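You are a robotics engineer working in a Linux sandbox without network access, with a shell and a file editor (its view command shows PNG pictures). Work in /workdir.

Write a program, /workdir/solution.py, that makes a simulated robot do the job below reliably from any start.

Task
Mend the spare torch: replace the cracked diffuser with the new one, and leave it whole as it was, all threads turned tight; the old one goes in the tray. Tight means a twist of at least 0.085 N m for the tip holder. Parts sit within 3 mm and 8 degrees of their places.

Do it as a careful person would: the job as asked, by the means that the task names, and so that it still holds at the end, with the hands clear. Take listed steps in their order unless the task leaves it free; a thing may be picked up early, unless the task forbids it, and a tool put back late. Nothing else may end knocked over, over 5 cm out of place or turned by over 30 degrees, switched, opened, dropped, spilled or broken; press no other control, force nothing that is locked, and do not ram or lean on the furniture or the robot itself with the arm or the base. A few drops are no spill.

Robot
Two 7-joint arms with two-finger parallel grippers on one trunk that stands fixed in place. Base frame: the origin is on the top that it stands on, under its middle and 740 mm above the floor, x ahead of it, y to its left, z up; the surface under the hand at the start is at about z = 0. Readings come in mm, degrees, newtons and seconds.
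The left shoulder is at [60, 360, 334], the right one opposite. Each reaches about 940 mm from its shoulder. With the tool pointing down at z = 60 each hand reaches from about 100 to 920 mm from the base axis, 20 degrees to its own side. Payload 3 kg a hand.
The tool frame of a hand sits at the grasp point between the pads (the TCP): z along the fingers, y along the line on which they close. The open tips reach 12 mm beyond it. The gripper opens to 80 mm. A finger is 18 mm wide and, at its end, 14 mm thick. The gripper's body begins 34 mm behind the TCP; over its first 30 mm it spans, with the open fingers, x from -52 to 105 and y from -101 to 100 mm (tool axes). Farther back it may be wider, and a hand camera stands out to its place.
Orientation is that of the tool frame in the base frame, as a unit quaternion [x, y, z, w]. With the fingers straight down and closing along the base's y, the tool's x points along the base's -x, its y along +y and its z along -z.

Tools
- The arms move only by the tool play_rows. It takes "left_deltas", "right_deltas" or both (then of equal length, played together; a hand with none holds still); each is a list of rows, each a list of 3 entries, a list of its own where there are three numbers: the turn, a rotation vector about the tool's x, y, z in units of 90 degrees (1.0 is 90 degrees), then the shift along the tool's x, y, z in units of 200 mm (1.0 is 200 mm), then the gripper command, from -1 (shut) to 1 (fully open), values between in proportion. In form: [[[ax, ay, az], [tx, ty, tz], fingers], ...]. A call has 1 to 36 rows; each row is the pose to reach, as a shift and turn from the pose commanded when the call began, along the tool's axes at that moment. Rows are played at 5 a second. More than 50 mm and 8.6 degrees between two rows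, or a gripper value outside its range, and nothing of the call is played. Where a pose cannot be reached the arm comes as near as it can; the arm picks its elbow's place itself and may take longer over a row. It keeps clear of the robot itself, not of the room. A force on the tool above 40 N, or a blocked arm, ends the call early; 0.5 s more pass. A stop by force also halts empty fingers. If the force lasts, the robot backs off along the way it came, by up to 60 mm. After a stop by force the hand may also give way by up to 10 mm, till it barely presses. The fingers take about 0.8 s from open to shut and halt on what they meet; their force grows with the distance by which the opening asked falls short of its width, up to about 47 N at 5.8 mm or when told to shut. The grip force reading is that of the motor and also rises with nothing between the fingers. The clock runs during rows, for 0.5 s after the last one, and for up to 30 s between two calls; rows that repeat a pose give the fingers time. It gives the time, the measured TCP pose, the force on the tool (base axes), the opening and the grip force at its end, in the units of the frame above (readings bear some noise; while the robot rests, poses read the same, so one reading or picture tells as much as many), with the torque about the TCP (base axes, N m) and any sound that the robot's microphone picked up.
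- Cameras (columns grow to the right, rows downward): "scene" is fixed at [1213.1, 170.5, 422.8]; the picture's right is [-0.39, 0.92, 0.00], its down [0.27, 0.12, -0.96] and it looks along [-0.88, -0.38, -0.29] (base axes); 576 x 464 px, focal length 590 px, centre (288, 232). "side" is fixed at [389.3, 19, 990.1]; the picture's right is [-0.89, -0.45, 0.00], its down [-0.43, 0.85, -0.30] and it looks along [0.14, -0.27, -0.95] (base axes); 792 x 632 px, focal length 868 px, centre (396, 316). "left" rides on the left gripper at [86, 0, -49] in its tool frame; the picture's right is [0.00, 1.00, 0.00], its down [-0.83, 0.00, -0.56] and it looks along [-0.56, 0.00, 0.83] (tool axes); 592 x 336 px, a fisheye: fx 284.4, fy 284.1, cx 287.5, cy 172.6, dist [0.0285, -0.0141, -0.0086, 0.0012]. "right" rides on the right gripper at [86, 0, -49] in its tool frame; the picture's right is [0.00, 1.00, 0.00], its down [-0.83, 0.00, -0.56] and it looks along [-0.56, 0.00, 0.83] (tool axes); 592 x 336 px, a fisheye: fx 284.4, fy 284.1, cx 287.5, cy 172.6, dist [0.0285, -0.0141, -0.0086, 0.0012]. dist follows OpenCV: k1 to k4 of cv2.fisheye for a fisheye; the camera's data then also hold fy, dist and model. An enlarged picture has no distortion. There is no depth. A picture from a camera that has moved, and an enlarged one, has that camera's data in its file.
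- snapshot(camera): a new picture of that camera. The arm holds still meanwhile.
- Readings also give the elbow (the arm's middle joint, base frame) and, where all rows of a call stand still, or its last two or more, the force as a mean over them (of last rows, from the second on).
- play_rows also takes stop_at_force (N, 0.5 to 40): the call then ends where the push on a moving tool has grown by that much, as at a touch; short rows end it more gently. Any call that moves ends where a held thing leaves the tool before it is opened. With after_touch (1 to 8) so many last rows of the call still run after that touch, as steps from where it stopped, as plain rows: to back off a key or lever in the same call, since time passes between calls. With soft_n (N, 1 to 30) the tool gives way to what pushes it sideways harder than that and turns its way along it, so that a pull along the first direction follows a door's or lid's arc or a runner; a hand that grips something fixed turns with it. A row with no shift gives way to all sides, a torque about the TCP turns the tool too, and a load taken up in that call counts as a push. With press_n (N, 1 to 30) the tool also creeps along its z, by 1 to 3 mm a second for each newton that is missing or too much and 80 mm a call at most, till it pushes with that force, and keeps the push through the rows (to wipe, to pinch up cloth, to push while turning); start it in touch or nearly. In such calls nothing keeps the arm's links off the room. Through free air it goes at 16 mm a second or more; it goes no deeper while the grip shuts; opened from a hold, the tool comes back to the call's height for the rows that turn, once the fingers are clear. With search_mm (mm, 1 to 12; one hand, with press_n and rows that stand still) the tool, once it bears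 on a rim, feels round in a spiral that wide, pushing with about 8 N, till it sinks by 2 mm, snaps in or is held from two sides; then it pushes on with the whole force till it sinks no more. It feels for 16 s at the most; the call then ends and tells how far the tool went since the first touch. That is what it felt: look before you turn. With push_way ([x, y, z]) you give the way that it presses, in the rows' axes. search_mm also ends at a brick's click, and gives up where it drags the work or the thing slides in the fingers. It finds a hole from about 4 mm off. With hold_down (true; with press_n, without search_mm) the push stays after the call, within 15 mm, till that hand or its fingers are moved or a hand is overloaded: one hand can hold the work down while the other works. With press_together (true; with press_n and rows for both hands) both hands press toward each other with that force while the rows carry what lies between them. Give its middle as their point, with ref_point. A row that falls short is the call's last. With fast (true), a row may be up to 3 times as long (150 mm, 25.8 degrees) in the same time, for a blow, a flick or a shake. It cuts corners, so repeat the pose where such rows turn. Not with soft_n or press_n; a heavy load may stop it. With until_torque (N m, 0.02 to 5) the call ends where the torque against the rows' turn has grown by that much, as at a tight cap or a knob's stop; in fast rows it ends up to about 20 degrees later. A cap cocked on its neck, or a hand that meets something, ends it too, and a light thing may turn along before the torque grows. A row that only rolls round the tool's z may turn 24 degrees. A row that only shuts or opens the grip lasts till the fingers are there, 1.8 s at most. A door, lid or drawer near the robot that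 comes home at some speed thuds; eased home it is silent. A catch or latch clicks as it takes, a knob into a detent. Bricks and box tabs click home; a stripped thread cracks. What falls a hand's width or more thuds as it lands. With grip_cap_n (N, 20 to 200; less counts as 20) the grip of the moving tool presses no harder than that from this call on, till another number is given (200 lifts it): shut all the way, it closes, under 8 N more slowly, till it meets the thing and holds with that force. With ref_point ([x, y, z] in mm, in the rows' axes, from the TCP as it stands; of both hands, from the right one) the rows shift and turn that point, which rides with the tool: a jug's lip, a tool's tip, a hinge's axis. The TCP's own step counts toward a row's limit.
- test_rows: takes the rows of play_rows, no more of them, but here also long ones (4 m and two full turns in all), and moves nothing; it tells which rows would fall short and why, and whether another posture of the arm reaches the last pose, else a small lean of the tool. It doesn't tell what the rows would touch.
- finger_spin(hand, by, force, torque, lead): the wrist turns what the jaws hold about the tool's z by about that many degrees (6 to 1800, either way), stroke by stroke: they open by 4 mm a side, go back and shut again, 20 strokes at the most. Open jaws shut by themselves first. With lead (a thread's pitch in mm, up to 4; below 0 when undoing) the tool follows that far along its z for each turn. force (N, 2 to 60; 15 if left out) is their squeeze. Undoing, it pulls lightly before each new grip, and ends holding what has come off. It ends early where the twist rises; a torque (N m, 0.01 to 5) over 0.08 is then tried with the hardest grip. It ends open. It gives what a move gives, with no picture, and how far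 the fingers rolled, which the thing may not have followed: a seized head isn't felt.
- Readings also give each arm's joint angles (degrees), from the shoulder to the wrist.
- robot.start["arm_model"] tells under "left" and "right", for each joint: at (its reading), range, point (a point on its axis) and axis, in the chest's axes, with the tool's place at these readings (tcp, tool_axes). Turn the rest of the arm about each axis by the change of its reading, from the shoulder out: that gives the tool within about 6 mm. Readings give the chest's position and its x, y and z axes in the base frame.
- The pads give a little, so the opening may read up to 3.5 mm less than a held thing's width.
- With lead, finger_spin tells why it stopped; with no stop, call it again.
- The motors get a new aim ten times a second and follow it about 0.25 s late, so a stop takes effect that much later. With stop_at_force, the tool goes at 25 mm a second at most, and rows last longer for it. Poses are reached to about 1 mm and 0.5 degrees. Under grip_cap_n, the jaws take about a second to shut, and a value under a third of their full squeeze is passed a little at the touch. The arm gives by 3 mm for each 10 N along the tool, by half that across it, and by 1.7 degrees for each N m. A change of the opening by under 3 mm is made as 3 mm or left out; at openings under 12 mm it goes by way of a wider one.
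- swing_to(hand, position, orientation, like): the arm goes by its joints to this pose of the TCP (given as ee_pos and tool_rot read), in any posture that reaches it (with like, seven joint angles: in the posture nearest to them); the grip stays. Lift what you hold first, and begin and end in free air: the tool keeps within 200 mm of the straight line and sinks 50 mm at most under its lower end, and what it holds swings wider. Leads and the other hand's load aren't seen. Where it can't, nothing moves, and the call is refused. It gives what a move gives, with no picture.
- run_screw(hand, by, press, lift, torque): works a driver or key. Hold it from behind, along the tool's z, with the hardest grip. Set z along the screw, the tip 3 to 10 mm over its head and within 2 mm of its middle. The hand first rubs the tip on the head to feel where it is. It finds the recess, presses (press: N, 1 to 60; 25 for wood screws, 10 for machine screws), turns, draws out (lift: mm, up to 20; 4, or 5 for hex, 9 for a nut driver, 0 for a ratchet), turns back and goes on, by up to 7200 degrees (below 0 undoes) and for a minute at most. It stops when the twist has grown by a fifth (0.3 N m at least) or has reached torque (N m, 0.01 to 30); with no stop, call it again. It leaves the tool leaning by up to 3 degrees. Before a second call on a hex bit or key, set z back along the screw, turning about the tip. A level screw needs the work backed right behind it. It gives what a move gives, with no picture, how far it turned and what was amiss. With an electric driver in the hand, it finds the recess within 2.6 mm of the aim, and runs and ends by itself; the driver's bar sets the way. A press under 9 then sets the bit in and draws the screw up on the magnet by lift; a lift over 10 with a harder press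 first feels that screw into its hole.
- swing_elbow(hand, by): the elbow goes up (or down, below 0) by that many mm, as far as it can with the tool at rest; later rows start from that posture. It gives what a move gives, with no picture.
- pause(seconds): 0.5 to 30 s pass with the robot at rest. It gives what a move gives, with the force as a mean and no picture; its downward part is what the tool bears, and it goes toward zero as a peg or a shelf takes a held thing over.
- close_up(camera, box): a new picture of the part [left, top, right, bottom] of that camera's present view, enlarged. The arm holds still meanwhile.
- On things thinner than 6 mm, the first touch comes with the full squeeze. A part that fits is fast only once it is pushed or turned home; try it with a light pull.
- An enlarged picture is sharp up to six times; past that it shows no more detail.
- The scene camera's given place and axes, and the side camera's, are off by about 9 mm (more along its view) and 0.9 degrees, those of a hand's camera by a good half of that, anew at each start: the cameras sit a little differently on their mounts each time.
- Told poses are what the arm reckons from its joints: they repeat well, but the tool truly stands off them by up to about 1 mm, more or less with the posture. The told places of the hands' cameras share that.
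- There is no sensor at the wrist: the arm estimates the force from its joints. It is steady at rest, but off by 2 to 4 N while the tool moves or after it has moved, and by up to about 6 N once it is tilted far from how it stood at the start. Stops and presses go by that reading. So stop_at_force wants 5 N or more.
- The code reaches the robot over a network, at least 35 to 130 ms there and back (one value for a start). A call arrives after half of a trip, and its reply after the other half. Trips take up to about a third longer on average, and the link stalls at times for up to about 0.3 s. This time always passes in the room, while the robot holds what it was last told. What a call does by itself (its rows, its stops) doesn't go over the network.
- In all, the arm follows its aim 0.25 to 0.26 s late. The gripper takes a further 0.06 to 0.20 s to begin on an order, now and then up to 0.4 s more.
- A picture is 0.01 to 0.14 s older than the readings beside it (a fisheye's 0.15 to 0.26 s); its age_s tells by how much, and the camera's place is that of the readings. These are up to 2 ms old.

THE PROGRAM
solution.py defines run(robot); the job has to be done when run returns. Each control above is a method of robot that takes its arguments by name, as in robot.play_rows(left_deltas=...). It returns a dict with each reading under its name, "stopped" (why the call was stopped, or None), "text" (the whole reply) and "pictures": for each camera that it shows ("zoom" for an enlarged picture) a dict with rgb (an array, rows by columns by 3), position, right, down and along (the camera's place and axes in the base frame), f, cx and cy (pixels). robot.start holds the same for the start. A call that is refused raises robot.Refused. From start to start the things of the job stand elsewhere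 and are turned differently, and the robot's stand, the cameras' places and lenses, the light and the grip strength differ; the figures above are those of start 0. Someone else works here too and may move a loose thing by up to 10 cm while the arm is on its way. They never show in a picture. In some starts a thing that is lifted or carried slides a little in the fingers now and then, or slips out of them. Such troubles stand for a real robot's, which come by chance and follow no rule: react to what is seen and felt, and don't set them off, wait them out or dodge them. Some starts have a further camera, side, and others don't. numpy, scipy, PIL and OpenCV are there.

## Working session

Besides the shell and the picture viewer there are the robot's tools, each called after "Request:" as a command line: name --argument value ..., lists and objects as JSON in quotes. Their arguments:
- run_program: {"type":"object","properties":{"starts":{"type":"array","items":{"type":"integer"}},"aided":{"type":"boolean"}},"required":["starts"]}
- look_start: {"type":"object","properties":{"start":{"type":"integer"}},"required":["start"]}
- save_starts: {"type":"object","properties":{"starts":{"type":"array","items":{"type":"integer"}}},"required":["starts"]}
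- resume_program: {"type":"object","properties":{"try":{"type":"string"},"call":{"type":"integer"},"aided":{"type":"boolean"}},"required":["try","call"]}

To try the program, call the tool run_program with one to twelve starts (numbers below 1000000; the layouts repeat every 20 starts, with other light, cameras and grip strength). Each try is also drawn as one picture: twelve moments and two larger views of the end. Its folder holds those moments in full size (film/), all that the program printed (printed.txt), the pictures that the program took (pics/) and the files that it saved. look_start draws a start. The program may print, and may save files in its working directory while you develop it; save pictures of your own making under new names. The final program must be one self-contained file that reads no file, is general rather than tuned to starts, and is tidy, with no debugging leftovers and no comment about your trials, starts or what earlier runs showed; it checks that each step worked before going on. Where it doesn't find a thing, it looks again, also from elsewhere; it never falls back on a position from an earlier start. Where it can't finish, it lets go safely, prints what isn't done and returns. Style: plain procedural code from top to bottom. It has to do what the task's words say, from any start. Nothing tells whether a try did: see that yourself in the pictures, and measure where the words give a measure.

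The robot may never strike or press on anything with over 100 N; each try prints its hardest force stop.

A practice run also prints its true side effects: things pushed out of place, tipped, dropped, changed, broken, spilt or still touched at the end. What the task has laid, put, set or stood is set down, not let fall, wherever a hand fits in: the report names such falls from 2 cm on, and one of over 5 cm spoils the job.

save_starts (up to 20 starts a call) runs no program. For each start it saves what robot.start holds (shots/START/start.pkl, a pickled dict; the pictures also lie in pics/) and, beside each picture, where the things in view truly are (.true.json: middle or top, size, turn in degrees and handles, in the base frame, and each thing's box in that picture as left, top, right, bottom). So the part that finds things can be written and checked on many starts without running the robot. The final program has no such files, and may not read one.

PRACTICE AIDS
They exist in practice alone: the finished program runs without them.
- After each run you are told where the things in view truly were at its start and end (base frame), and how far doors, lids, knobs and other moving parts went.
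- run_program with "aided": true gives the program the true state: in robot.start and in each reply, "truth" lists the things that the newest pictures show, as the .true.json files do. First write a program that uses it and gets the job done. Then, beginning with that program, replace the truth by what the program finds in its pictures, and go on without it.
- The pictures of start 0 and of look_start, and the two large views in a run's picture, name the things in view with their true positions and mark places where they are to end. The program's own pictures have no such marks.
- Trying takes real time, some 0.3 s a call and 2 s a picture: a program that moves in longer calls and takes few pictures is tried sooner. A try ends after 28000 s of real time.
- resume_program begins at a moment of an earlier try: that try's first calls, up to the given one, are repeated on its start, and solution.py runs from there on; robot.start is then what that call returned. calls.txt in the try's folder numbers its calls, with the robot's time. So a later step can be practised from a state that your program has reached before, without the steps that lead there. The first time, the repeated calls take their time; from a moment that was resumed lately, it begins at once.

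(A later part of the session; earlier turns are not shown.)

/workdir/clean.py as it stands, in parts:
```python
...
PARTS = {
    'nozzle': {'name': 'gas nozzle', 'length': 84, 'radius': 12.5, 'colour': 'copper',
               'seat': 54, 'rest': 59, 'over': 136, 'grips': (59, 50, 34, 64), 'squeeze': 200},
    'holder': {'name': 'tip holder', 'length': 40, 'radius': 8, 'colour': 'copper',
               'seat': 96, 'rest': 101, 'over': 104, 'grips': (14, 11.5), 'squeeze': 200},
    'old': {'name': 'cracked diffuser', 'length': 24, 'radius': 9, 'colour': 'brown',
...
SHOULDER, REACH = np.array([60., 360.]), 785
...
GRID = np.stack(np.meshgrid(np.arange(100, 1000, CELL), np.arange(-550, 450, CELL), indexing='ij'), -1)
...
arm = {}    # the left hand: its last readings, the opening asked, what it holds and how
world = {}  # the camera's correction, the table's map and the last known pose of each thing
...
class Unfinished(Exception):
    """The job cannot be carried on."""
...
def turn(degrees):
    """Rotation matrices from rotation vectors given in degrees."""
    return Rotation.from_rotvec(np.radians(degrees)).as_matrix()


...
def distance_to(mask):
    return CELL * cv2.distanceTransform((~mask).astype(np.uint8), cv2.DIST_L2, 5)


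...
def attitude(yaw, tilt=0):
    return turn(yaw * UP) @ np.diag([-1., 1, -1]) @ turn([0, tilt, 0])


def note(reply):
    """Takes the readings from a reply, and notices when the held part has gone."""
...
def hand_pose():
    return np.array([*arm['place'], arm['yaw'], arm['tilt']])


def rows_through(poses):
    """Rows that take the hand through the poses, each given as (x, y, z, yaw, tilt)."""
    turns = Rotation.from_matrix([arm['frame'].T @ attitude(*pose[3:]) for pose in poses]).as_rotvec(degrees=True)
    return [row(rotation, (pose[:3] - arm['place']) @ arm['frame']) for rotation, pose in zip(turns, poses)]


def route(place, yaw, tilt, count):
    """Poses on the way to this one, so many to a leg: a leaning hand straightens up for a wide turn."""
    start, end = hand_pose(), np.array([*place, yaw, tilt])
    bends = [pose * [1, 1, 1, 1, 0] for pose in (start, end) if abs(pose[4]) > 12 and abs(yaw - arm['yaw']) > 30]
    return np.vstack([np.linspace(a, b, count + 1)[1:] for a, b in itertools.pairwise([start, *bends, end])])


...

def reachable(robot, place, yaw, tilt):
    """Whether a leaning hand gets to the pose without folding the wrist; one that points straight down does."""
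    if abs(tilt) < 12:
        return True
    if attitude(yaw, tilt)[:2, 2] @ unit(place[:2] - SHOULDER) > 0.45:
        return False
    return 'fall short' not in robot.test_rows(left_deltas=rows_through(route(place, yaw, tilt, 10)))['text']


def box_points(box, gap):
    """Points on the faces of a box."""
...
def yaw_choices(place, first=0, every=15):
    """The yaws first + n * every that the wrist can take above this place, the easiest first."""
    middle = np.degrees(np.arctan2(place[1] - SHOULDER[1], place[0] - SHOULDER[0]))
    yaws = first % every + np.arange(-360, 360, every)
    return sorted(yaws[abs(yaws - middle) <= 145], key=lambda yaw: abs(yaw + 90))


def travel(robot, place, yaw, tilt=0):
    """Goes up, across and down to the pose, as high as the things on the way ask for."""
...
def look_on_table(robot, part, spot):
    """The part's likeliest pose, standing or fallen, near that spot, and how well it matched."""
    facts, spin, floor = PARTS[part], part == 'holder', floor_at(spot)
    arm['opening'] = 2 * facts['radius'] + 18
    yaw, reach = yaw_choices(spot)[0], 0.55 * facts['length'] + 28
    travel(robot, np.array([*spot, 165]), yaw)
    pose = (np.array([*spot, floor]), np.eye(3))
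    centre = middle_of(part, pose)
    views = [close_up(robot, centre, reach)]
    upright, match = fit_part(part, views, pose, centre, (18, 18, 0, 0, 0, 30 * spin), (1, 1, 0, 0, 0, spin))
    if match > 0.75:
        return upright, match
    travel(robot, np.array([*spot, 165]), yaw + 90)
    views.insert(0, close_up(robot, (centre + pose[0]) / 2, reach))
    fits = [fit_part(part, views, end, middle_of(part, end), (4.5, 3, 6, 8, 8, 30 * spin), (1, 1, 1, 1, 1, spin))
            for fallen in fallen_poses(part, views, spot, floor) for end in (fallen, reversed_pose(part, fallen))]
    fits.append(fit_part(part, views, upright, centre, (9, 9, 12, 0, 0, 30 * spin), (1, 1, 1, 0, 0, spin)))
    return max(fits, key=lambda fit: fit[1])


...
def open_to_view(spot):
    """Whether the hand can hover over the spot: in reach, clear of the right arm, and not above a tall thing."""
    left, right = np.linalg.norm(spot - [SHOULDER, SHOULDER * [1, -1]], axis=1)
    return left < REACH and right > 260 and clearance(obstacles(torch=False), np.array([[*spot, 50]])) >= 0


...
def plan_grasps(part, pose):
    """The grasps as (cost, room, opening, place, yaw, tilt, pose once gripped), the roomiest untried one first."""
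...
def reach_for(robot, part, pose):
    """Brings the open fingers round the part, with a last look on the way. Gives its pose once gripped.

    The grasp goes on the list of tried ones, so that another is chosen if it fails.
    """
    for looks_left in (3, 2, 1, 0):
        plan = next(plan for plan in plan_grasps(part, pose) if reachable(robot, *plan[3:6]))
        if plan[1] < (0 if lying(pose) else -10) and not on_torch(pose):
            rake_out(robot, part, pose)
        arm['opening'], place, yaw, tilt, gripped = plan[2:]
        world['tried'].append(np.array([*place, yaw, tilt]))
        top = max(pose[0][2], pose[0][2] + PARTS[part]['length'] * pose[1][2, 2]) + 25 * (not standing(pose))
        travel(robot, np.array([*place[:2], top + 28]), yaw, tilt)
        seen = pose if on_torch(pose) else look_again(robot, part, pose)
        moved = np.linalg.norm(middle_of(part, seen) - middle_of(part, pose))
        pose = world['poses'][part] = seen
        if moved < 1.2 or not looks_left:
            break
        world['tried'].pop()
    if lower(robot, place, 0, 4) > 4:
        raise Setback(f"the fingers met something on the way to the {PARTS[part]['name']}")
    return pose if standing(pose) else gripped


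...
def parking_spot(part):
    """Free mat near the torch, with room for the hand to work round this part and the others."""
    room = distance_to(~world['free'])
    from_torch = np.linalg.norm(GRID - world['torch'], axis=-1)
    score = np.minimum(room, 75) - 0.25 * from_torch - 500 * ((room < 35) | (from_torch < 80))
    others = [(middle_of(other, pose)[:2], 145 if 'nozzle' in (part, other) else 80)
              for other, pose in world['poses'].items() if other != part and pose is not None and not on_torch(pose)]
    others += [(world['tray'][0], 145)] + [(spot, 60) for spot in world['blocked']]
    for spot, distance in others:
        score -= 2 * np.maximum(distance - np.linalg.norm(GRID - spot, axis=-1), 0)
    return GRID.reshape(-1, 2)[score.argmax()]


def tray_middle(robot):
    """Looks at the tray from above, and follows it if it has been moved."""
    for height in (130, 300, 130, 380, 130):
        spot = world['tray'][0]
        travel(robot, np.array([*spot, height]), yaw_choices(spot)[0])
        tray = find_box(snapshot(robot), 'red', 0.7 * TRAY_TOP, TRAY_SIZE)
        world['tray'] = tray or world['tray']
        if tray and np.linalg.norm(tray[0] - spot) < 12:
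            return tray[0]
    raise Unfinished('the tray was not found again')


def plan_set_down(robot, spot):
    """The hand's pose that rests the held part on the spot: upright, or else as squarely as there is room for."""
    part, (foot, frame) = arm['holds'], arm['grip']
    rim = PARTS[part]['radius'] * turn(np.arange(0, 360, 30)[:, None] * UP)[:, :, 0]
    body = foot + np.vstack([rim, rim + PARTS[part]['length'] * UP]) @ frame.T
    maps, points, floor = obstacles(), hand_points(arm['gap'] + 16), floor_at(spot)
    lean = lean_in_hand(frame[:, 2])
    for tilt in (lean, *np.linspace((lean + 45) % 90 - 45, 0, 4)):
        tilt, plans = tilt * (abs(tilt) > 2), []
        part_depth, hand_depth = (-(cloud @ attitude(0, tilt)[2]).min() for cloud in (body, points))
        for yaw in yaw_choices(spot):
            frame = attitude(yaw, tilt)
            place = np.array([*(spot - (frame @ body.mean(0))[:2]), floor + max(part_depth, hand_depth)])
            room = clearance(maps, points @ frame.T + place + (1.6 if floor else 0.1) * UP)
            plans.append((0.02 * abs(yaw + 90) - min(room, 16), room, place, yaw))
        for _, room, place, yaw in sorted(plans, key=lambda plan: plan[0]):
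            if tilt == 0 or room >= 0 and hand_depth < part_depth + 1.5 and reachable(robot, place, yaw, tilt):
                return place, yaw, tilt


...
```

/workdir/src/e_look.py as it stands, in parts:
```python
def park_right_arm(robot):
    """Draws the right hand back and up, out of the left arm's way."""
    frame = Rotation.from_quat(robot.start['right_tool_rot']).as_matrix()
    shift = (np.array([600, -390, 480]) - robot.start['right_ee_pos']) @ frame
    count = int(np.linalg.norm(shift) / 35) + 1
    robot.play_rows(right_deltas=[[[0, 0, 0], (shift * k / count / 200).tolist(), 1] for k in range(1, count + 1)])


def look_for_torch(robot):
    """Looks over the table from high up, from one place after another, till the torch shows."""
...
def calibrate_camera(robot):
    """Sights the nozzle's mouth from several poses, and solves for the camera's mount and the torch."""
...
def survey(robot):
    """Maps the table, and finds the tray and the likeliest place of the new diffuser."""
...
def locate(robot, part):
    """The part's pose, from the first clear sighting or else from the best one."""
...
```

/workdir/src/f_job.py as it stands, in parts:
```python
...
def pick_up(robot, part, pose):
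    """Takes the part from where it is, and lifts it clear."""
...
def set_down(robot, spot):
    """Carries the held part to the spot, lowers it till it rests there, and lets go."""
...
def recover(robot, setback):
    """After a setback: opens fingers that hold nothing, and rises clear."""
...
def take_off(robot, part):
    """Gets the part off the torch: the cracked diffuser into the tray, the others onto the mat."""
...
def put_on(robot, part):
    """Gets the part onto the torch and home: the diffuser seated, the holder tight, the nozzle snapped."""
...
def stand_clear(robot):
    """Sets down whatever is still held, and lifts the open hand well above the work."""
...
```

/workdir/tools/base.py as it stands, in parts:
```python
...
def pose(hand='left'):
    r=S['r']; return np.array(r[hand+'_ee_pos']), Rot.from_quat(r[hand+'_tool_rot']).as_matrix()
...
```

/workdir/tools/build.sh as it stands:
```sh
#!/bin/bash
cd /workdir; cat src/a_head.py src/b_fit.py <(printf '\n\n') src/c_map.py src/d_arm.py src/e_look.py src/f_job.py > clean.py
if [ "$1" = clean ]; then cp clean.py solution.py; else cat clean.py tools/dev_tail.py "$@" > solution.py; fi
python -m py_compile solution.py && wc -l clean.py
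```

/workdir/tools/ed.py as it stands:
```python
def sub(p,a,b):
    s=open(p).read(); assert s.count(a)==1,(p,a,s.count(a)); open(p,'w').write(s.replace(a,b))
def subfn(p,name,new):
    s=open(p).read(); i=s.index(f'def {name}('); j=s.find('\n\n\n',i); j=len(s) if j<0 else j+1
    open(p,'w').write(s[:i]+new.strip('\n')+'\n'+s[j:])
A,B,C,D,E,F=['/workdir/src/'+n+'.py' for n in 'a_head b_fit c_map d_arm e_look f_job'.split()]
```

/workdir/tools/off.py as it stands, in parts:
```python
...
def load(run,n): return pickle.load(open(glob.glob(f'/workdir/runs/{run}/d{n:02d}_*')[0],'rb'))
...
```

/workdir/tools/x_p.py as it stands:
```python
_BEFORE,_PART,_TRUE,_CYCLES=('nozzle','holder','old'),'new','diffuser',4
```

```bash
cd /workdir; cp -r src src_bak030; python - <<'EOF'
exec(open('tools/ed.py').read())
sub(D,'''def route(place, yaw, tilt, count):
    """Poses on the way to this one, so many to a leg: a leaning hand straightens up for a wide turn."""
    start, end = hand_pose(), np.array([*place, yaw, tilt])
    bends = [pose * [1, 1, 1, 1, 0] for pose in (start, end) if abs(pose[4]) > 12 and abs(yaw - arm['yaw']) > 30]
''','''def within_reach(spot, height):
    """The place at that height over the spot, drawn in as far as a hand that points straight down needs."""
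    limit = REACH - 0.25 * max(height - 180, 0)
    return np.array([*SHOULDER + (spot - SHOULDER) * min(1, limit / np.linalg.norm(spot - SHOULDER)), height])


def route(place, yaw, tilt, count):
    """Poses on the way to this one, so many to a leg: a leaning hand straightens up for a wide turn."""
    start, end = hand_pose(), np.array([*place, yaw, tilt])
    bends = [[*within_reach(pose[:2], pose[2]), pose[3], 0] for pose in (start, end)
             if abs(pose[4]) > 12 and abs(yaw - arm['yaw']) > 30]
''')
subfn(D,'reachable','''def reachable(robot, place, yaw, tilt):
    """Whether the hand gets to the pose without folding the wrist or overstretching the arm."""
    distance = np.linalg.norm(place[:2] - SHOULDER)
    outward = attitude(yaw, tilt)[:2, 2] @ (place[:2] - SHOULDER) / distance
    if abs(tilt) < 12 and distance < REACH:
        return True
    if outward > 0.45 or distance - 220 * outward > REACH + 25:
        return False
    return 'fall short' not in robot.test_rows(left_deltas=rows_through(route(place, yaw, tilt, 10)))['text']
''')
sub(E,"travel(robot, np.array([*spot, 165]), yaw)","travel(robot, within_reach(spot, 165), yaw)")
sub(E,"travel(robot, np.array([*spot, 165]), yaw + 90)","travel(robot, within_reach(spot, 165), yaw + 90)")
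sub(E,'''    """Whether the hand can hover over the spot: in reach, clear of the right arm, and not above a tall thing."""''','''    """Whether the hand can hover by the spot: in reach, clear of the right arm, and not above a tall thing."""''')
sub(E,"return left < REACH and right","return left < REACH + 90 and right")
sub(F,"""        plan = next(plan for plan in plan_grasps(part, pose) if reachable(robot, *plan[3:6]))
""","""        plan = next((plan for plan in plan_grasps(part, pose) if reachable(robot, *plan[3:6])), None)
        if plan is None:
            raise Unfinished(f"the {PARTS[part]['name']} lies out of reach")
""")
sub(F,"""    score = np.minimum(room, 75) - 0.25 * from_torch - 500 * ((room < 35) | (from_torch < 80))
""","""    stretch = np.maximum(np.linalg.norm(GRID - SHOULDER, axis=-1) - (REACH - 70), 0)
    score = np.minimum(room, 75) - 0.25 * from_torch - 2 * stretch - 500 * ((room < 35) | (from_torch < 80))
""")
sub(F,"travel(robot, np.array([*spot, height]), yaw_choices(spot)[0])","travel(robot, within_reach(spot, height), yaw_choices(spot)[0])")
sub(F,"for tilt in (lean, *np.linspace((lean + 45) % 90 - 45, 0, 4)):","for tilt in (lean, *np.linspace((lean + 45) % 90 - 45, 0, 4), -15, -25):")
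sub(F,"""            if tilt == 0 or room >= 0 and hand_depth < part_depth + 1.5 and reachable(robot, place, yaw, tilt):
                return place, yaw, tilt
""","""            if (tilt == 0 or room >= 0 and hand_depth < part_depth + 1.5) and reachable(robot, place, yaw, tilt):
                return place, yaw, tilt
    raise Unfinished(f"the place for the {PARTS[part]['name']} is out of reach")
""")
EOF
tools/build.sh clean; cat > /tmp/t5.py <<'EOF'
import pickle,sys,glob,time
new={}; exec(open('/workdir/clean.py').read(),new)
old={}; exec(open('/workdir/tools/fallback_018.py').read(),old)
import numpy as np
np.set_printoptions(precision=0,suppress=True,linewidth=200)
seen={}
for f in sorted(glob.glob('runs/01[5-9]*/world.pkl')+glob.glob('runs/0[23]*/world.pkl')):
    n=int(f.split('start')[1].split('/')[0])%20; seen[n]=f
for n,f in sorted(seen.items()):
    out=[]
    for m in (old,new):
        w=m['world']; w.update(pickle.load(open(f,'rb'))); r=[]
        for part in ('nozzle','holder'):
            s=m['parking_spot'](part); w['poses'][part]=(np.array([*s,0]),np.eye(3)); r.append(f"{s} {np.linalg.norm(s-m['SHOULDER']):.0f}")
        out.append(' '.join(r))
    print(n,w['torch'],'new at',w['poses']['new'][0][:2],'%.0f'%np.linalg.norm(w['poses']['new'][0][:2]-m['SHOULDER']),'|',out[0],'|',out[1] if out[1]!=out[0] else 'same')
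EOF
python /tmp/t5.py
```

```text
1219 clean.pyTraceback (most recent call last):
  File "/tmp/t5.py", line 14, in <module>
    s=m['parking_spot'](part); w['poses'][part]=(np.array([*s,0]),np.eye(3)); r.append(f"{s} {np.linalg.norm(s-m['SHOULDER']):.0f}")
                                                                                                               ~^^^^^^^^^^^^
KeyError: 'SHOULDER'
```

```bash
cd /workdir; sed -i "s/m\['SHOULDER'\]/new['SHOULDER']/g" /tmp/t5.py; python /tmp/t5.py; tools/build.sh tools/x_cycle.py tools/x_p.py
```

```text
0 [ 425. -190.] new at [ 309. -106.] 528 | [ 426. -306.] 760 [ 318. -190.] 608 | [ 324. -252.] 667 [446. -74.] 581
1 [425. -90.] new at [289. -89.] 504 | [426.  26.] 495 [ 338. -152.] 583 | same
2 [425. -90.] new at [373. -27.] 498 | [ 380. -202.] 647 [442.  24.] 509 | same
3 [425. -40.] new at [ 507. -233.] 742 | [318. -40.] 476 [424.  74.] 463 | same
4 [424. -90.] new at [ 431. -170.] 647 | [316. -80.] 509 [424.  26.] 494 | same
5 [425. -90.] new at [393.  11.] 482 | [284. -86.] 499 [476.  26.] 533 | same
6 [425. -89.] new at [392.  81.] 433 | [318. -90.] 519 [458.  26.] 520 | same
7 [425. -90.] new at [ 364. -142.] 586 | [432.  26.] 500 [318. -68.] 500 | same
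8 [425. -40.] new at [437.  32.] 499 | [318. -52.] 486 [ 470. -156.] 659 | same
9 [474. -40.] new at [473. 108.] 484 | [368. -40.] 505 [554.  76.] 570 | same
10 [476. -40.] new at [422.  55.] 474 | [344. -68.] 514 [504.  76.] 527 | same
11 [425. -40.] new at [349.  43.] 429 | [ 324. -102.] 532 [428.  76.] 465 | same
12 [425. -90.] new at [ 463. -211.] 699 | [318. -90.] 519 [424.  26.] 494 | same
13 [426. -90.] new at [444.  56.] 489 | [318. -90.] 519 [526.  26.] 573 | same
14 [425. -90.] new at [337. -80.] 520 | [ 424. -206.] 673 [426.  26.] 495 | same
15 [ 425. -140.] new at [ 338. -129.] 562 | [440. -24.] 540 [296. -54.] 477 | same
16 [425. -90.] new at [ 371. -155.] 602 | [424.  26.] 494 [318. -86.] 515 | same
17 [425. -90.] new at [267.  -6.] 420 | [ 322. -144.] 568 [424.  24.] 495 | same
18 [ 425. -190.] new at [588. -30.] 657 | [ 318. -190.] 608 [424. -74.] 566 | same
19 [475. -40.] new at [301. -99.] 518 | [476.  76.] 504 [368. -40.] 505 | same
1219 clean.py
```

```bash
cd /workdir; cat > tools/x_far.py <<'EOF'

# practice: set the new diffuser down far away, fetch it again
def _run(robot):
    arm.update({'holds': None, 'grip': None, 'opening': 80.0, 'tilt asked': 0, 'snapped': False})
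    world.update(mount=np.zeros(6), tray=None, poses=dict.fromkeys(('nozzle', 'holder', 'old', 'new')), blocked=[], tried=[])
    note(robot.start)
    park_right_arm(robot); look_for_torch(robot); calibrate_camera(robot); survey(robot); locate(robot,'new')
    try:
        for part in ('nozzle','holder','old'): take_off(robot,part)
        room=distance_to(~world['free']); far=np.linalg.norm(GRID-SHOULDER,axis=-1)
        for d in (800,825,850):
            spot=GRID.reshape(-1,2)[(np.minimum(room,70)-5*abs(far-d)-0.02*np.linalg.norm(GRID-world['torch'],axis=-1)).argmax()]; t0=_n['t']
            pick_up(robot,'new',locate(robot,'new'))
            for k in range(3):
                try: set_down(robot,spot); break
                except Setback as e: recover(robot,e)
            print(d,'set at',spot,'truth',_n['truth'].get('diffuser',{}).get('centre'))
            world['poses']['new']=(np.array([*within_reach(spot,0)[:2]+[-50,50],0]),np.eye(3)); world['tried'].clear()
            put_on(robot,'new'); world['tried'].clear()
            print(f'on, {_n["t"]-t0:.0f} s, truth',_n['truth'].get('diffuser',{}).get('centre'))
    except (Unfinished,Setback) as e: print('FAILED',e)
    stand_clear(robot)
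EOF
tools/build.sh tools/x_far.py
```

```text
1219 clean.py
```

Request:
run_program --starts '[5,3,18,0]' --aided true

```text
start 5: the program ran to its end; ended at 618 s after 252 calls; force stops 0; side effects: none; picture: runs/031_start5/film.png
truly, at the start (base frame, mm): diffuser middle [394.0, 12.0, 12.0], turned -121.0 degrees; tip holder middle [425.0, -90.0, 116.0], turned -180.0 degrees; gas nozzle middle [425.0, -90.0, 96.0], turned -180.0 degrees; scrap tray top [655.0, -40.0, 4.0], turned -180.0 degrees; leaflet middle [358.0, -260.0, 133.0], turned 177.0 degrees; tray middle [655.0, -40.0, 12.0], turned -180.0 degrees; ladybird middle [799.0, 7.0, 10.0], turned -100.0 degrees
truly, at the end (base frame, mm): diffuser middle [651.0, -177.0, 12.0], turned -162.0 degrees; tip holder middle [476.0, 26.0, 20.0], turned 59.0 degrees; gas nozzle middle [286.0, -85.0, 42.0], turned 180.0 degrees; cracked diffuser middle [655.0, -40.0, 16.0], turned 180.0 degrees; scrap tray top [655.0, -40.0, 4.0], turned -180.0 degrees; leaflet middle [358.0, -260.0, 133.0], turned 177.0 degrees; tray middle [655.0, -40.0, 12.0], turned -180.0 degrees
800 set at [ 652. -178.] truth [651.0, -177.0, 12.0]
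Setback: the arm cannot reach there.
Setback: the arm cannot reach there.
Setback: the arm cannot reach there.
Setback: the arm cannot reach there.
Setback: the arm cannot reach there.
Setback: the arm cannot reach there.
Setback: the arm cannot reach there.
Setback: the arm cannot reach there.
FAILED the new diffuser was not found

start 3: the program ran to its end; ended at 660 s after 254 calls; force stops 0; side effects: none; picture: runs/031_start3/film.png
truly, at the start (base frame, mm): diffuser middle [509.0, -228.0, 12.0], turned 17.0 degrees; tip holder middle [425.0, -40.0, 116.0], turned -180.0 degrees; gas nozzle middle [425.0, -40.0, 96.0], turned -180.0 degrees; scrap tray top [655.0, 10.0, 4.0], turned -180.0 degrees; leaflet middle [511.0, -379.0, 133.0], turned 175.0 degrees; tray middle [655.0, 10.0, 12.0], turned -180.0 degrees; ladybird middle [799.0, 57.0, 10.0], turned -100.0 degrees; mouse middle [802.0, -39.0, 11.0], turned -95.0 degrees; napkin ring middle [890.0, 62.0, 10.0], turned -180.0 degrees
truly, at the end (base frame, mm): diffuser middle [678.0, -147.0, 12.0], turned 17.0 degrees; tip holder middle [424.0, 76.0, 20.0], turned 60.0 degrees; gas nozzle middle [318.0, -48.0, 42.0], turned 150.0 degrees; cracked diffuser middle [654.0, 11.0, 16.0], turned -180.0 degrees; scrap tray top [655.0, 10.0, 4.0], turned -180.0 degrees; tray middle [655.0, 10.0, 12.0], turned -180.0 degrees; leaflet middle [511.0, -379.0, 133.0], turned 175.0 degrees
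800 set at [ 678. -148.] truth [678.0, -147.0, 12.0]
Setback: the arm cannot reach there.
Setback: the arm cannot reach there.
Setback: the arm cannot reach there.
Setback: the arm cannot reach there.
Setback: the arm cannot reach there.
FAILED the new diffuser was not found

start 18: the program ran to its end; ended at 638 s after 250 calls; force stops 0; side effects: none; picture: runs/031_start18/film.png
truly, at the start (base frame, mm): diffuser middle [585.0, -30.0, 12.0], turned 171.0 degrees; tip holder middle [425.0, -190.0, 116.0], turned -180.0 degrees; gas nozzle middle [425.0, -190.0, 96.0], turned -180.0 degrees; scrap tray top [655.0, -140.0, 4.0], turned -180.0 degrees; leaflet middle [444.0, -506.0, 133.0], turned -176.0 degrees; tray middle [655.0, -140.0, 12.0], turned -180.0 degrees; ladybird middle [799.0, -93.0, 10.0], turned -100.0 degrees; mouse middle [802.0, -189.0, 11.0], turned -95.0 degrees
truly, at the end (base frame, mm): diffuser middle [495.0, -311.0, 12.0], turned 170.0 degrees; tip holder middle [424.0, -74.0, 20.0], turned 60.0 degrees; gas nozzle middle [319.0, -190.0, 42.0], turned 135.0 degrees; cracked diffuser middle [654.0, -139.0, 16.0], turned 180.0 degrees; scrap tray top [655.0, -140.0, 4.0], turned -180.0 degrees; tray middle [655.0, -140.0, 12.0], turned -180.0 degrees; leaflet middle [444.0, -506.0, 133.0], turned -176.0 degrees
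800 set at [ 494. -312.] truth [495.0, -311.0, 12.0]
Setback: the arm cannot reach there.
Setback: the arm cannot reach there.
Setback: the arm cannot reach there.
Setback: the arm cannot reach there.
Setback: the arm cannot reach there.
FAILED the new diffuser was not found

start 0: the program ran to its end; ended at 741 s after 282 calls; force stops 0; side effects: none; picture: runs/031_start0/film.png
truly, at the start (base frame, mm): diffuser middle [311.0, -105.0, 12.0], turned 180.0 degrees; tip holder middle [425.0, -190.0, 116.0], turned -180.0 degrees; gas nozzle middle [425.0, -190.0, 96.0], turned -180.0 degrees; scrap tray top [655.0, -140.0, 4.0], turned -180.0 degrees; leaflet middle [535.0, -474.0, 133.0], turned -178.0 degrees; tray middle [655.0, -140.0, 12.0], turned -180.0 degrees
truly, at the end (base frame, mm): diffuser middle [512.0, -300.0, 12.0], turned 179.0 degrees; tip holder middle [426.0, -77.0, 20.0], turned 60.0 degrees; gas nozzle middle [323.0, -250.0, 42.0], turned -179.0 degrees; cracked diffuser middle [655.0, -141.0, 16.0], turned -1.0 degrees; scrap tray top [655.0, -140.0, 4.0], turned -180.0 degrees; leaflet middle [535.0, -474.0, 133.0], turned -178.0 degrees; tray middle [655.0, -140.0, 12.0], turned -180.0 degrees
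800 set at [ 512. -300.] truth [512.0, -300.0, 12.0]
Setback: the arm cannot reach there.
Setback: the arm cannot reach there.
Setback: the arm cannot reach there.
Setback: the arm cannot reach there.
Setback: the arm cannot reach there.
FAILED the new diffuser was not found
```

```bash
cd /workdir; ls; ls runs | tail -20; grep -n -B3 "out of reach" runs/031_start*/log.txt | cut -c1-220 | head -60
```

```text
__pycache__
clean.py
pics
runs
shots
solution.py
src
src_bak024
src_bak027
src_bak029
src_bak030
start0
tools
027_start23
027_start6
028_start1
028_start12
028_start23
028_start6
029_start12
029_start15
029_start18
029_start2
029_start7
030_start12
030_start15
030_start18
030_start5
030_start7
031_start0
031_start18
031_start3
031_start5
runs/031_start0/log.txt-35-  #38 play_rows t=73.8 p=[458.7, -50.9, 249.7] yaw=-0.3 z=[-0.11  0.34] F=[1.1, 1.6, -0.3] Tz=0.0 o=35.6 g=0.1 q=[54, 10, -8, 119, 2, 52, 45]   
runs/031_start0/log.txt-36-  #39 play_rows t=77.4 p=[395.0, -80.1, 330.2] yaw=-89.8 z=[ 0.24 -0.08] F=[2.3, 0.4, 1.0] Tz=-0.12 o=35.6 g=0.0 q=[52, 1, 1, 118, 0, 61, -37]   
runs/031_start0/log.txt-37-   wide016
runs/031_start0/log.txt:38:  #42 swing_elbow t=79.8 p=[395.0, -80.0, 330.1] yaw=-89.7 z=[0.16 0.  ] F=[2.2, 0.6, 1.0] Tz=-0.13 o=35.6 g=0.0 q=[52, 1, 1, 118, 0, 61, -37] {'by': 100}  ['left hand out of reach, approached 
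--
runs/031_start0/log.txt-202-  #166 play_rows t=425.5 p=[453.5, -238.2, 249.9] yaw=-0.1 z=[-0.11  0.46] F=[-0.3, 0.5, -0.1] Tz=-0.09 o=36.5 g=0.0 q=[72, 36, -20, 80, 12, 66, 50]   
runs/031_start0/log.txt-203-  #167 play_rows t=429.1 p=[394.7, -80.3, 329.9] yaw=-90.2 z=[ 0.24 -0.08] F=[1.4, 1.0, 1.6] Tz=-0.09 o=36.5 g=0.1 q=[64, 1, -11, 118, 0, 61, -37]   
runs/031_start0/log.txt-204-   wide057
runs/031_start0/log.txt:205:  #170 swing_elbow t=432.5 p=[394.6, -80.2, 329.0] yaw=-90.0 z=[0.16 0.  ] F=[1.1, 1.0, 1.2] Tz=-0.08 o=36.5 g=0.1 q=[64, 1, -11, 118, 0, 61, -37] {'by': 100}  ['left hand out of reach, approa
runs/031_start0/log.txt:206:  #171 play_rows t=435.1 p=[500.0, -283.1, 329.4] yaw=-90.0 z=[-0.16 -0.49] F=[1.5, -1.0, -0.1] Tz=0.01 o=36.5 g=0.1 q=[58, 60, -10, 25, 10, 95, -36]   ['left hand out of reach, approached as 
--
runs/031_start0/log.txt-227-  #188 play_rows t=484.5 p=[439.9, -89.7, 249.7] yaw=-0.1 z=[0.   0.34] F=[0.8, 1.5, 1.0] Tz=-0.29 o=36.5 g=0.2 q=[73, 13, -24, 115, 6, 53, 45]   
runs/031_start0/log.txt-228-  #189 play_rows t=488.1 p=[545.1, -210.3, 329.7] yaw=-89.8 z=[-0.32 -0.16] F=[1.1, 1.8, 0.0] Tz=-0.07 o=36.5 g=0.0 q=[55, 41, -10, 59, 7, 81, -43]   
runs/031_start0/log.txt-229-   wide070
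runs/031_start0/log.txt:230:  #192 swing_elbow t=491.3 p=[545.2, -210.2, 329.5] yaw=-89.8 z=[-0.32 -0.16] F=[0.7, 1.8, 0.0] Tz=-0.06 o=36.5 g=0.1 q=[55, 41, -10, 59, 7, 80, -43] {'by': 100}  ['left hand out of reach, app
runs/031_start0/log.txt:231:  #193 play_rows t=492.8 p=[506.3, -278.6, 329.0] yaw=-90.2 z=[ 0.24 -0.08] F=[0.7, 1.7, 0.2] Tz=0.05 o=36.5 g=0.1 q=[57, 58, -6, 28, 5, 93, -36]   ['left hand out of reach, approached as far 
--
runs/031_start0/log.txt-252-  #210 play_rows t=540.2 p=[405.6, -217.6, 250.0] yaw=-0.1 z=[-0.23  0.11] F=[0.0, 2.0, -0.6] Tz=-0.37 o=36.5 g=0.0 q=[74, 27, -18, 94, 10, 60, 53]   
runs/031_start0/log.txt-253-  #211 play_rows t=542.1 p=[315.0, -190.1, 329.0] yaw=0.0 z=[0.34 0.34] F=[0.9, 0.2, -0.4] Tz=-0.1 o=36.5 g=0.1 q=[81, 11, -17, 106, 3, 64, 63]   
runs/031_start0/log.txt-254-   wide083
runs/031_start0/log.txt:255:  #214 swing_elbow t=545.7 p=[315.4, -190.2, 329.1] yaw=0.0 z=[0.23 0.23] F=[1.0, 0.2, -0.4] Tz=-0.1 o=36.5 g=0.1 q=[81, 11, -17, 106, 3, 64, 63] {'by': 100}  ['left hand out of reach, approac
runs/031_start0/log.txt:256:  #215 play_rows t=549.4 p=[499.4, -282.3, 328.7] yaw=-87.5 z=[0.08 0.08] F=[0.9, -0.7, 1.4] Tz=-0.16 o=36.5 g=0.1 q=[57, 59, -6, 27, 5, 94, -33]   ['left hand out of reach, approached as far 
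--
runs/031_start0/log.txt-278-  #233 play_rows t=608.5 p=[489.8, -133.0, 324.1] yaw=-167.3 z=[ 0.01 -0.11] F=[2.1, 0.0, -0.7] Tz=-0.32 o=36.5 g=0.2 q=[51, 19, -3, 94, 1, 67, -119]   
runs/031_start0/log.txt-279-  #234 play_rows t=609.8 p=[484.9, -129.6, 330.2] yaw=-179.8 z=[0. 0.] F=[2.2, -0.4, -0.4] Tz=-0.22 o=36.5 g=0.1 q=[50, 18, -1, 95, 0, 67, -131]   
runs/031_start0/log.txt-280-   wide096
runs/031_start0/log.txt:281:  #237 swing_elbow t=612.6 p=[484.9, -129.8, 330.2] yaw=-179.8 z=[0. 0.] F=[2.4, -0.5, -0.4] Tz=-0.21 o=36.5 g=0.1 q=[50, 18, -1, 95, 0, 67, -131] {'by': 100}  ['left hand out of reach, approa
runs/031_start0/log.txt:282:  #238 play_rows t=616.2 p=[501.3, -281.2, 329.9] yaw=-93.0 z=[ 0.07 -0.25] F=[0.6, 1.0, -0.1] Tz=-0.19 o=36.5 g=0.2 q=[57, 62, -8, 22, 7, 96, -39]   ['left hand out of reach, approached as fa
--
runs/031_start0/log.txt-303-  #255 play_rows t=670.7 p=[554.1, -219.3, 250.1] yaw=-0.1 z=[-0.23  0.11] F=[2.2, 1.6, -0.1] Tz=-0.05 o=36.5 g=0.1 q=[58, 46, -13, 62, 10, 73, 45]   
runs/031_start0/log.txt-304-  #256 play_rows t=674.3 p=[304.2, -250.7, 328.9] yaw=-90.2 z=[0.08 0.08] F=[2.4, 1.1, -2.1] Tz=-0.24 o=36.5 g=0.0 q=[64, 20, 5, 93, -2, 68, -21]   
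runs/031_start0/log.txt-305-   wide109
runs/031_start0/log.txt:306:  #259 swing_elbow t=678.0 p=[304.5, -250.7, 329.0] yaw=-90.1 z=[0.   0.16] F=[2.2, 1.2, -1.8] Tz=-0.24 o=36.5 g=0.1 q=[64, 20, 5, 93, -2, 68, -21] {'by': 100}  ['left hand out of reach, appro
runs/031_start0/log.txt:307:  #260 play_rows t=680.5 p=[497.6, -284.2, 329.9] yaw=-90.2 z=[ 0.08 -0.08] F=[0.8, 0.0, 0.6] Tz=-0.14 o=36.5 g=0.1 q=[56, 58, 0, 28, 0, 94, -34]   ['left hand out of reach, approached as far 
--
runs/031_start18/log.txt-170-  #139 play_rows t=339.7 p=[436.4, -249.5, 250.0] yaw=-0.2 z=[0.11 0.11] F=[0.4, -2.0, 0.5] Tz=-0.05 o=36.0 g=0.1 q=[68, 35, -12, 81, 8, 65, 54]   
runs/031_start18/log.txt-171-  #140 play_rows t=343.3 p=[394.1, -80.4, 330.2] yaw=-89.9 z=[-0.4  -0.24] F=[1.0, -0.9, 0.1] Tz=-0.04 o=36.0 g=0.0 q=[56, 1, -4, 117, 1, 62, -38]   
runs/031_start18/log.txt-172-   wide038
runs/031_start18/log.txt:173:  #143 swing_elbow t=346.6 p=[394.1, -80.5, 330.1] yaw=-89.8 z=[-0.41 -0.08] F=[0.9, -0.9, 0.2] Tz=-0.04 o=36.0 g=0.0 q=[56, 1, -4, 117, 1, 62, -37] {'by': 100}  ['left hand out of reach, app
runs/031_start18/log.txt:174:  #144 play_rows t=349.1 p=[482.5, -294.1, 329.5] yaw=-89.8 z=[ 0.   -0.16] F=[0.8, -0.8, 0.7] Tz=0.1 o=36.0 g=0.0 q=[58, 60, -3, 26, 3, 94, -33]   ['left hand out of reach, approached as far
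--
runs/031_start18/log.txt-195-  #161 play_rows t=398.5 p=[406.2, -161.3, 249.6] yaw=-0.1 z=[ 0.34 -0.11] F=[0.9, -1.5, 1.4] Tz=0.0 o=36.0 g=0.0 q=[74, 19, -18, 107, 7, 55, 52]   
runs/031_start18/log.txt-196-  #162 play_rows t=402.1 p=[544.9, -209.6, 329.8] yaw=-90.0 z=[0.08 0.08] F=[1.2, -0.4, 0.6] Tz=0.05 o=36.0 g=0.0 q=[53, 40, -6, 59, 4, 80, -42]   
runs/031_start18/log.txt-197-   wide051
runs/031_start18/log.txt:198:  #165 swing_elbow t=405.3 p=[544.7, -209.7, 329.8] yaw=-89.8 z=[0.16 0.  ] F=[1.1, -0.5, 0.4] Tz=0.05 o=36.0 g=0.0 q=[53, 40, -6, 60, 4, 80, -42] {'by': 100}  ['left hand out of reach, appro
runs/031_start18/log.txt:199:  #166 play_rows t=407.0 p=[491.1, -287.6, 329.4] yaw=-90.3 z=[-0.32 -0.16] F=[0.8, -0.2, 0.6] Tz=0.04 o=36.0 g=0.0 q=[58, 58, -5, 30, 4, 93, -35]   ['left hand out of reach, approached as fa
--
runs/031_start18/log.txt-220-  #183 play_rows t=458.6 p=[406.3, -188.7, 249.7] yaw=-0.0 z=[-0.11  0.11] F=[1.2, -0.8, 0.4] Tz=-0.02 o=36.0 g=0.0 q=[76, 23, -21, 101, 10, 58, 52]   
runs/031_start18/log.txt-221-  #184 play_rows t=460.4 p=[314.0, -189.4, 329.9] yaw=0.1 z=[ 0.11 -0.11] F=[1.0, -0.4, 1.0] Tz=-0.07 o=36.0 g=0.1 q=[83, 10, -19, 106, 4, 64, 63]   
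runs/031_start18/log.txt-222-   wide064
runs/031_start18/log.txt:223:  #187 swing_elbow t=463.6 p=[314.2, -189.5, 329.8] yaw=0.1 z=[ 0.11 -0.11] F=[0.9, -0.4, 1.1] Tz=-0.07 o=36.0 g=0.0 q=[83, 10, -19, 106, 4, 64, 63] {'by': 100}  ['left hand out of reach, app
runs/031_start18/log.txt:224:  #188 play_rows t=467.2 p=[483.8, -293.4, 329.6] yaw=-87.2 z=[ 0.   -0.16] F=[-0.1, -0.3, 0.7] Tz=-0.02 o=36.0 g=0.1 q=[59, 59, -6, 28, 5, 94, -31]   ['left hand out of reach, approached as 
--
runs/031_start18/log.txt-247-  #207 play_rows t=527.1 p=[489.3, -132.3, 323.8] yaw=-166.9 z=[ 0.05 -0.46] F=[1.2, -0.4, 0.8] Tz=-0.04 o=36.0 g=0.1 q=[48, 19, 2, 95, 0, 66, -118]   
runs/031_start18/log.txt-248-  #208 play_rows t=528.5 p=[484.7, -129.8, 329.8] yaw=-180.0 z=[-0.34 -0.  ] F=[0.8, -0.3, 0.0] Tz=0.1 o=36.0 g=0.0 q=[46, 18, 3, 95, -1, 67, -130]   
runs/031_start18/log.txt-249-   wide077
runs/031_start18/log.txt:250:  #211 swing_elbow t=531.4 p=[484.7, -129.9, 329.8] yaw=-180.0 z=[-0.34 -0.11] F=[0.8, -0.2, -0.2] Tz=0.1 o=36.0 g=0.0 q=[46, 18, 3, 95, -1, 67, -130] {'by': 100}  ['left hand out of reach, a
runs/031_start18/log.txt:251:  #212 play_rows t=535.0 p=[483.6, -293.1, 329.2] yaw=-93.4 z=[0.5  0.31] F=[0.6, -1.1, 0.4] Tz=-0.02 o=36.0 g=0.2 q=[59, 58, -5, 28, 4, 94, -37]   ['left hand out of reach, approached as far
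--
runs/031_start18/log.txt-264-  #223 play_rows t=567.1 p=[554.6, -217.6, 249.6] yaw=-0.2 z=[-0.11  0.11] F=[0.9, -0.9, 0.5] Tz=-0.01 o=36.0 g=0.1 q=[61, 47, -19, 63, 14, 73, 43]   
```

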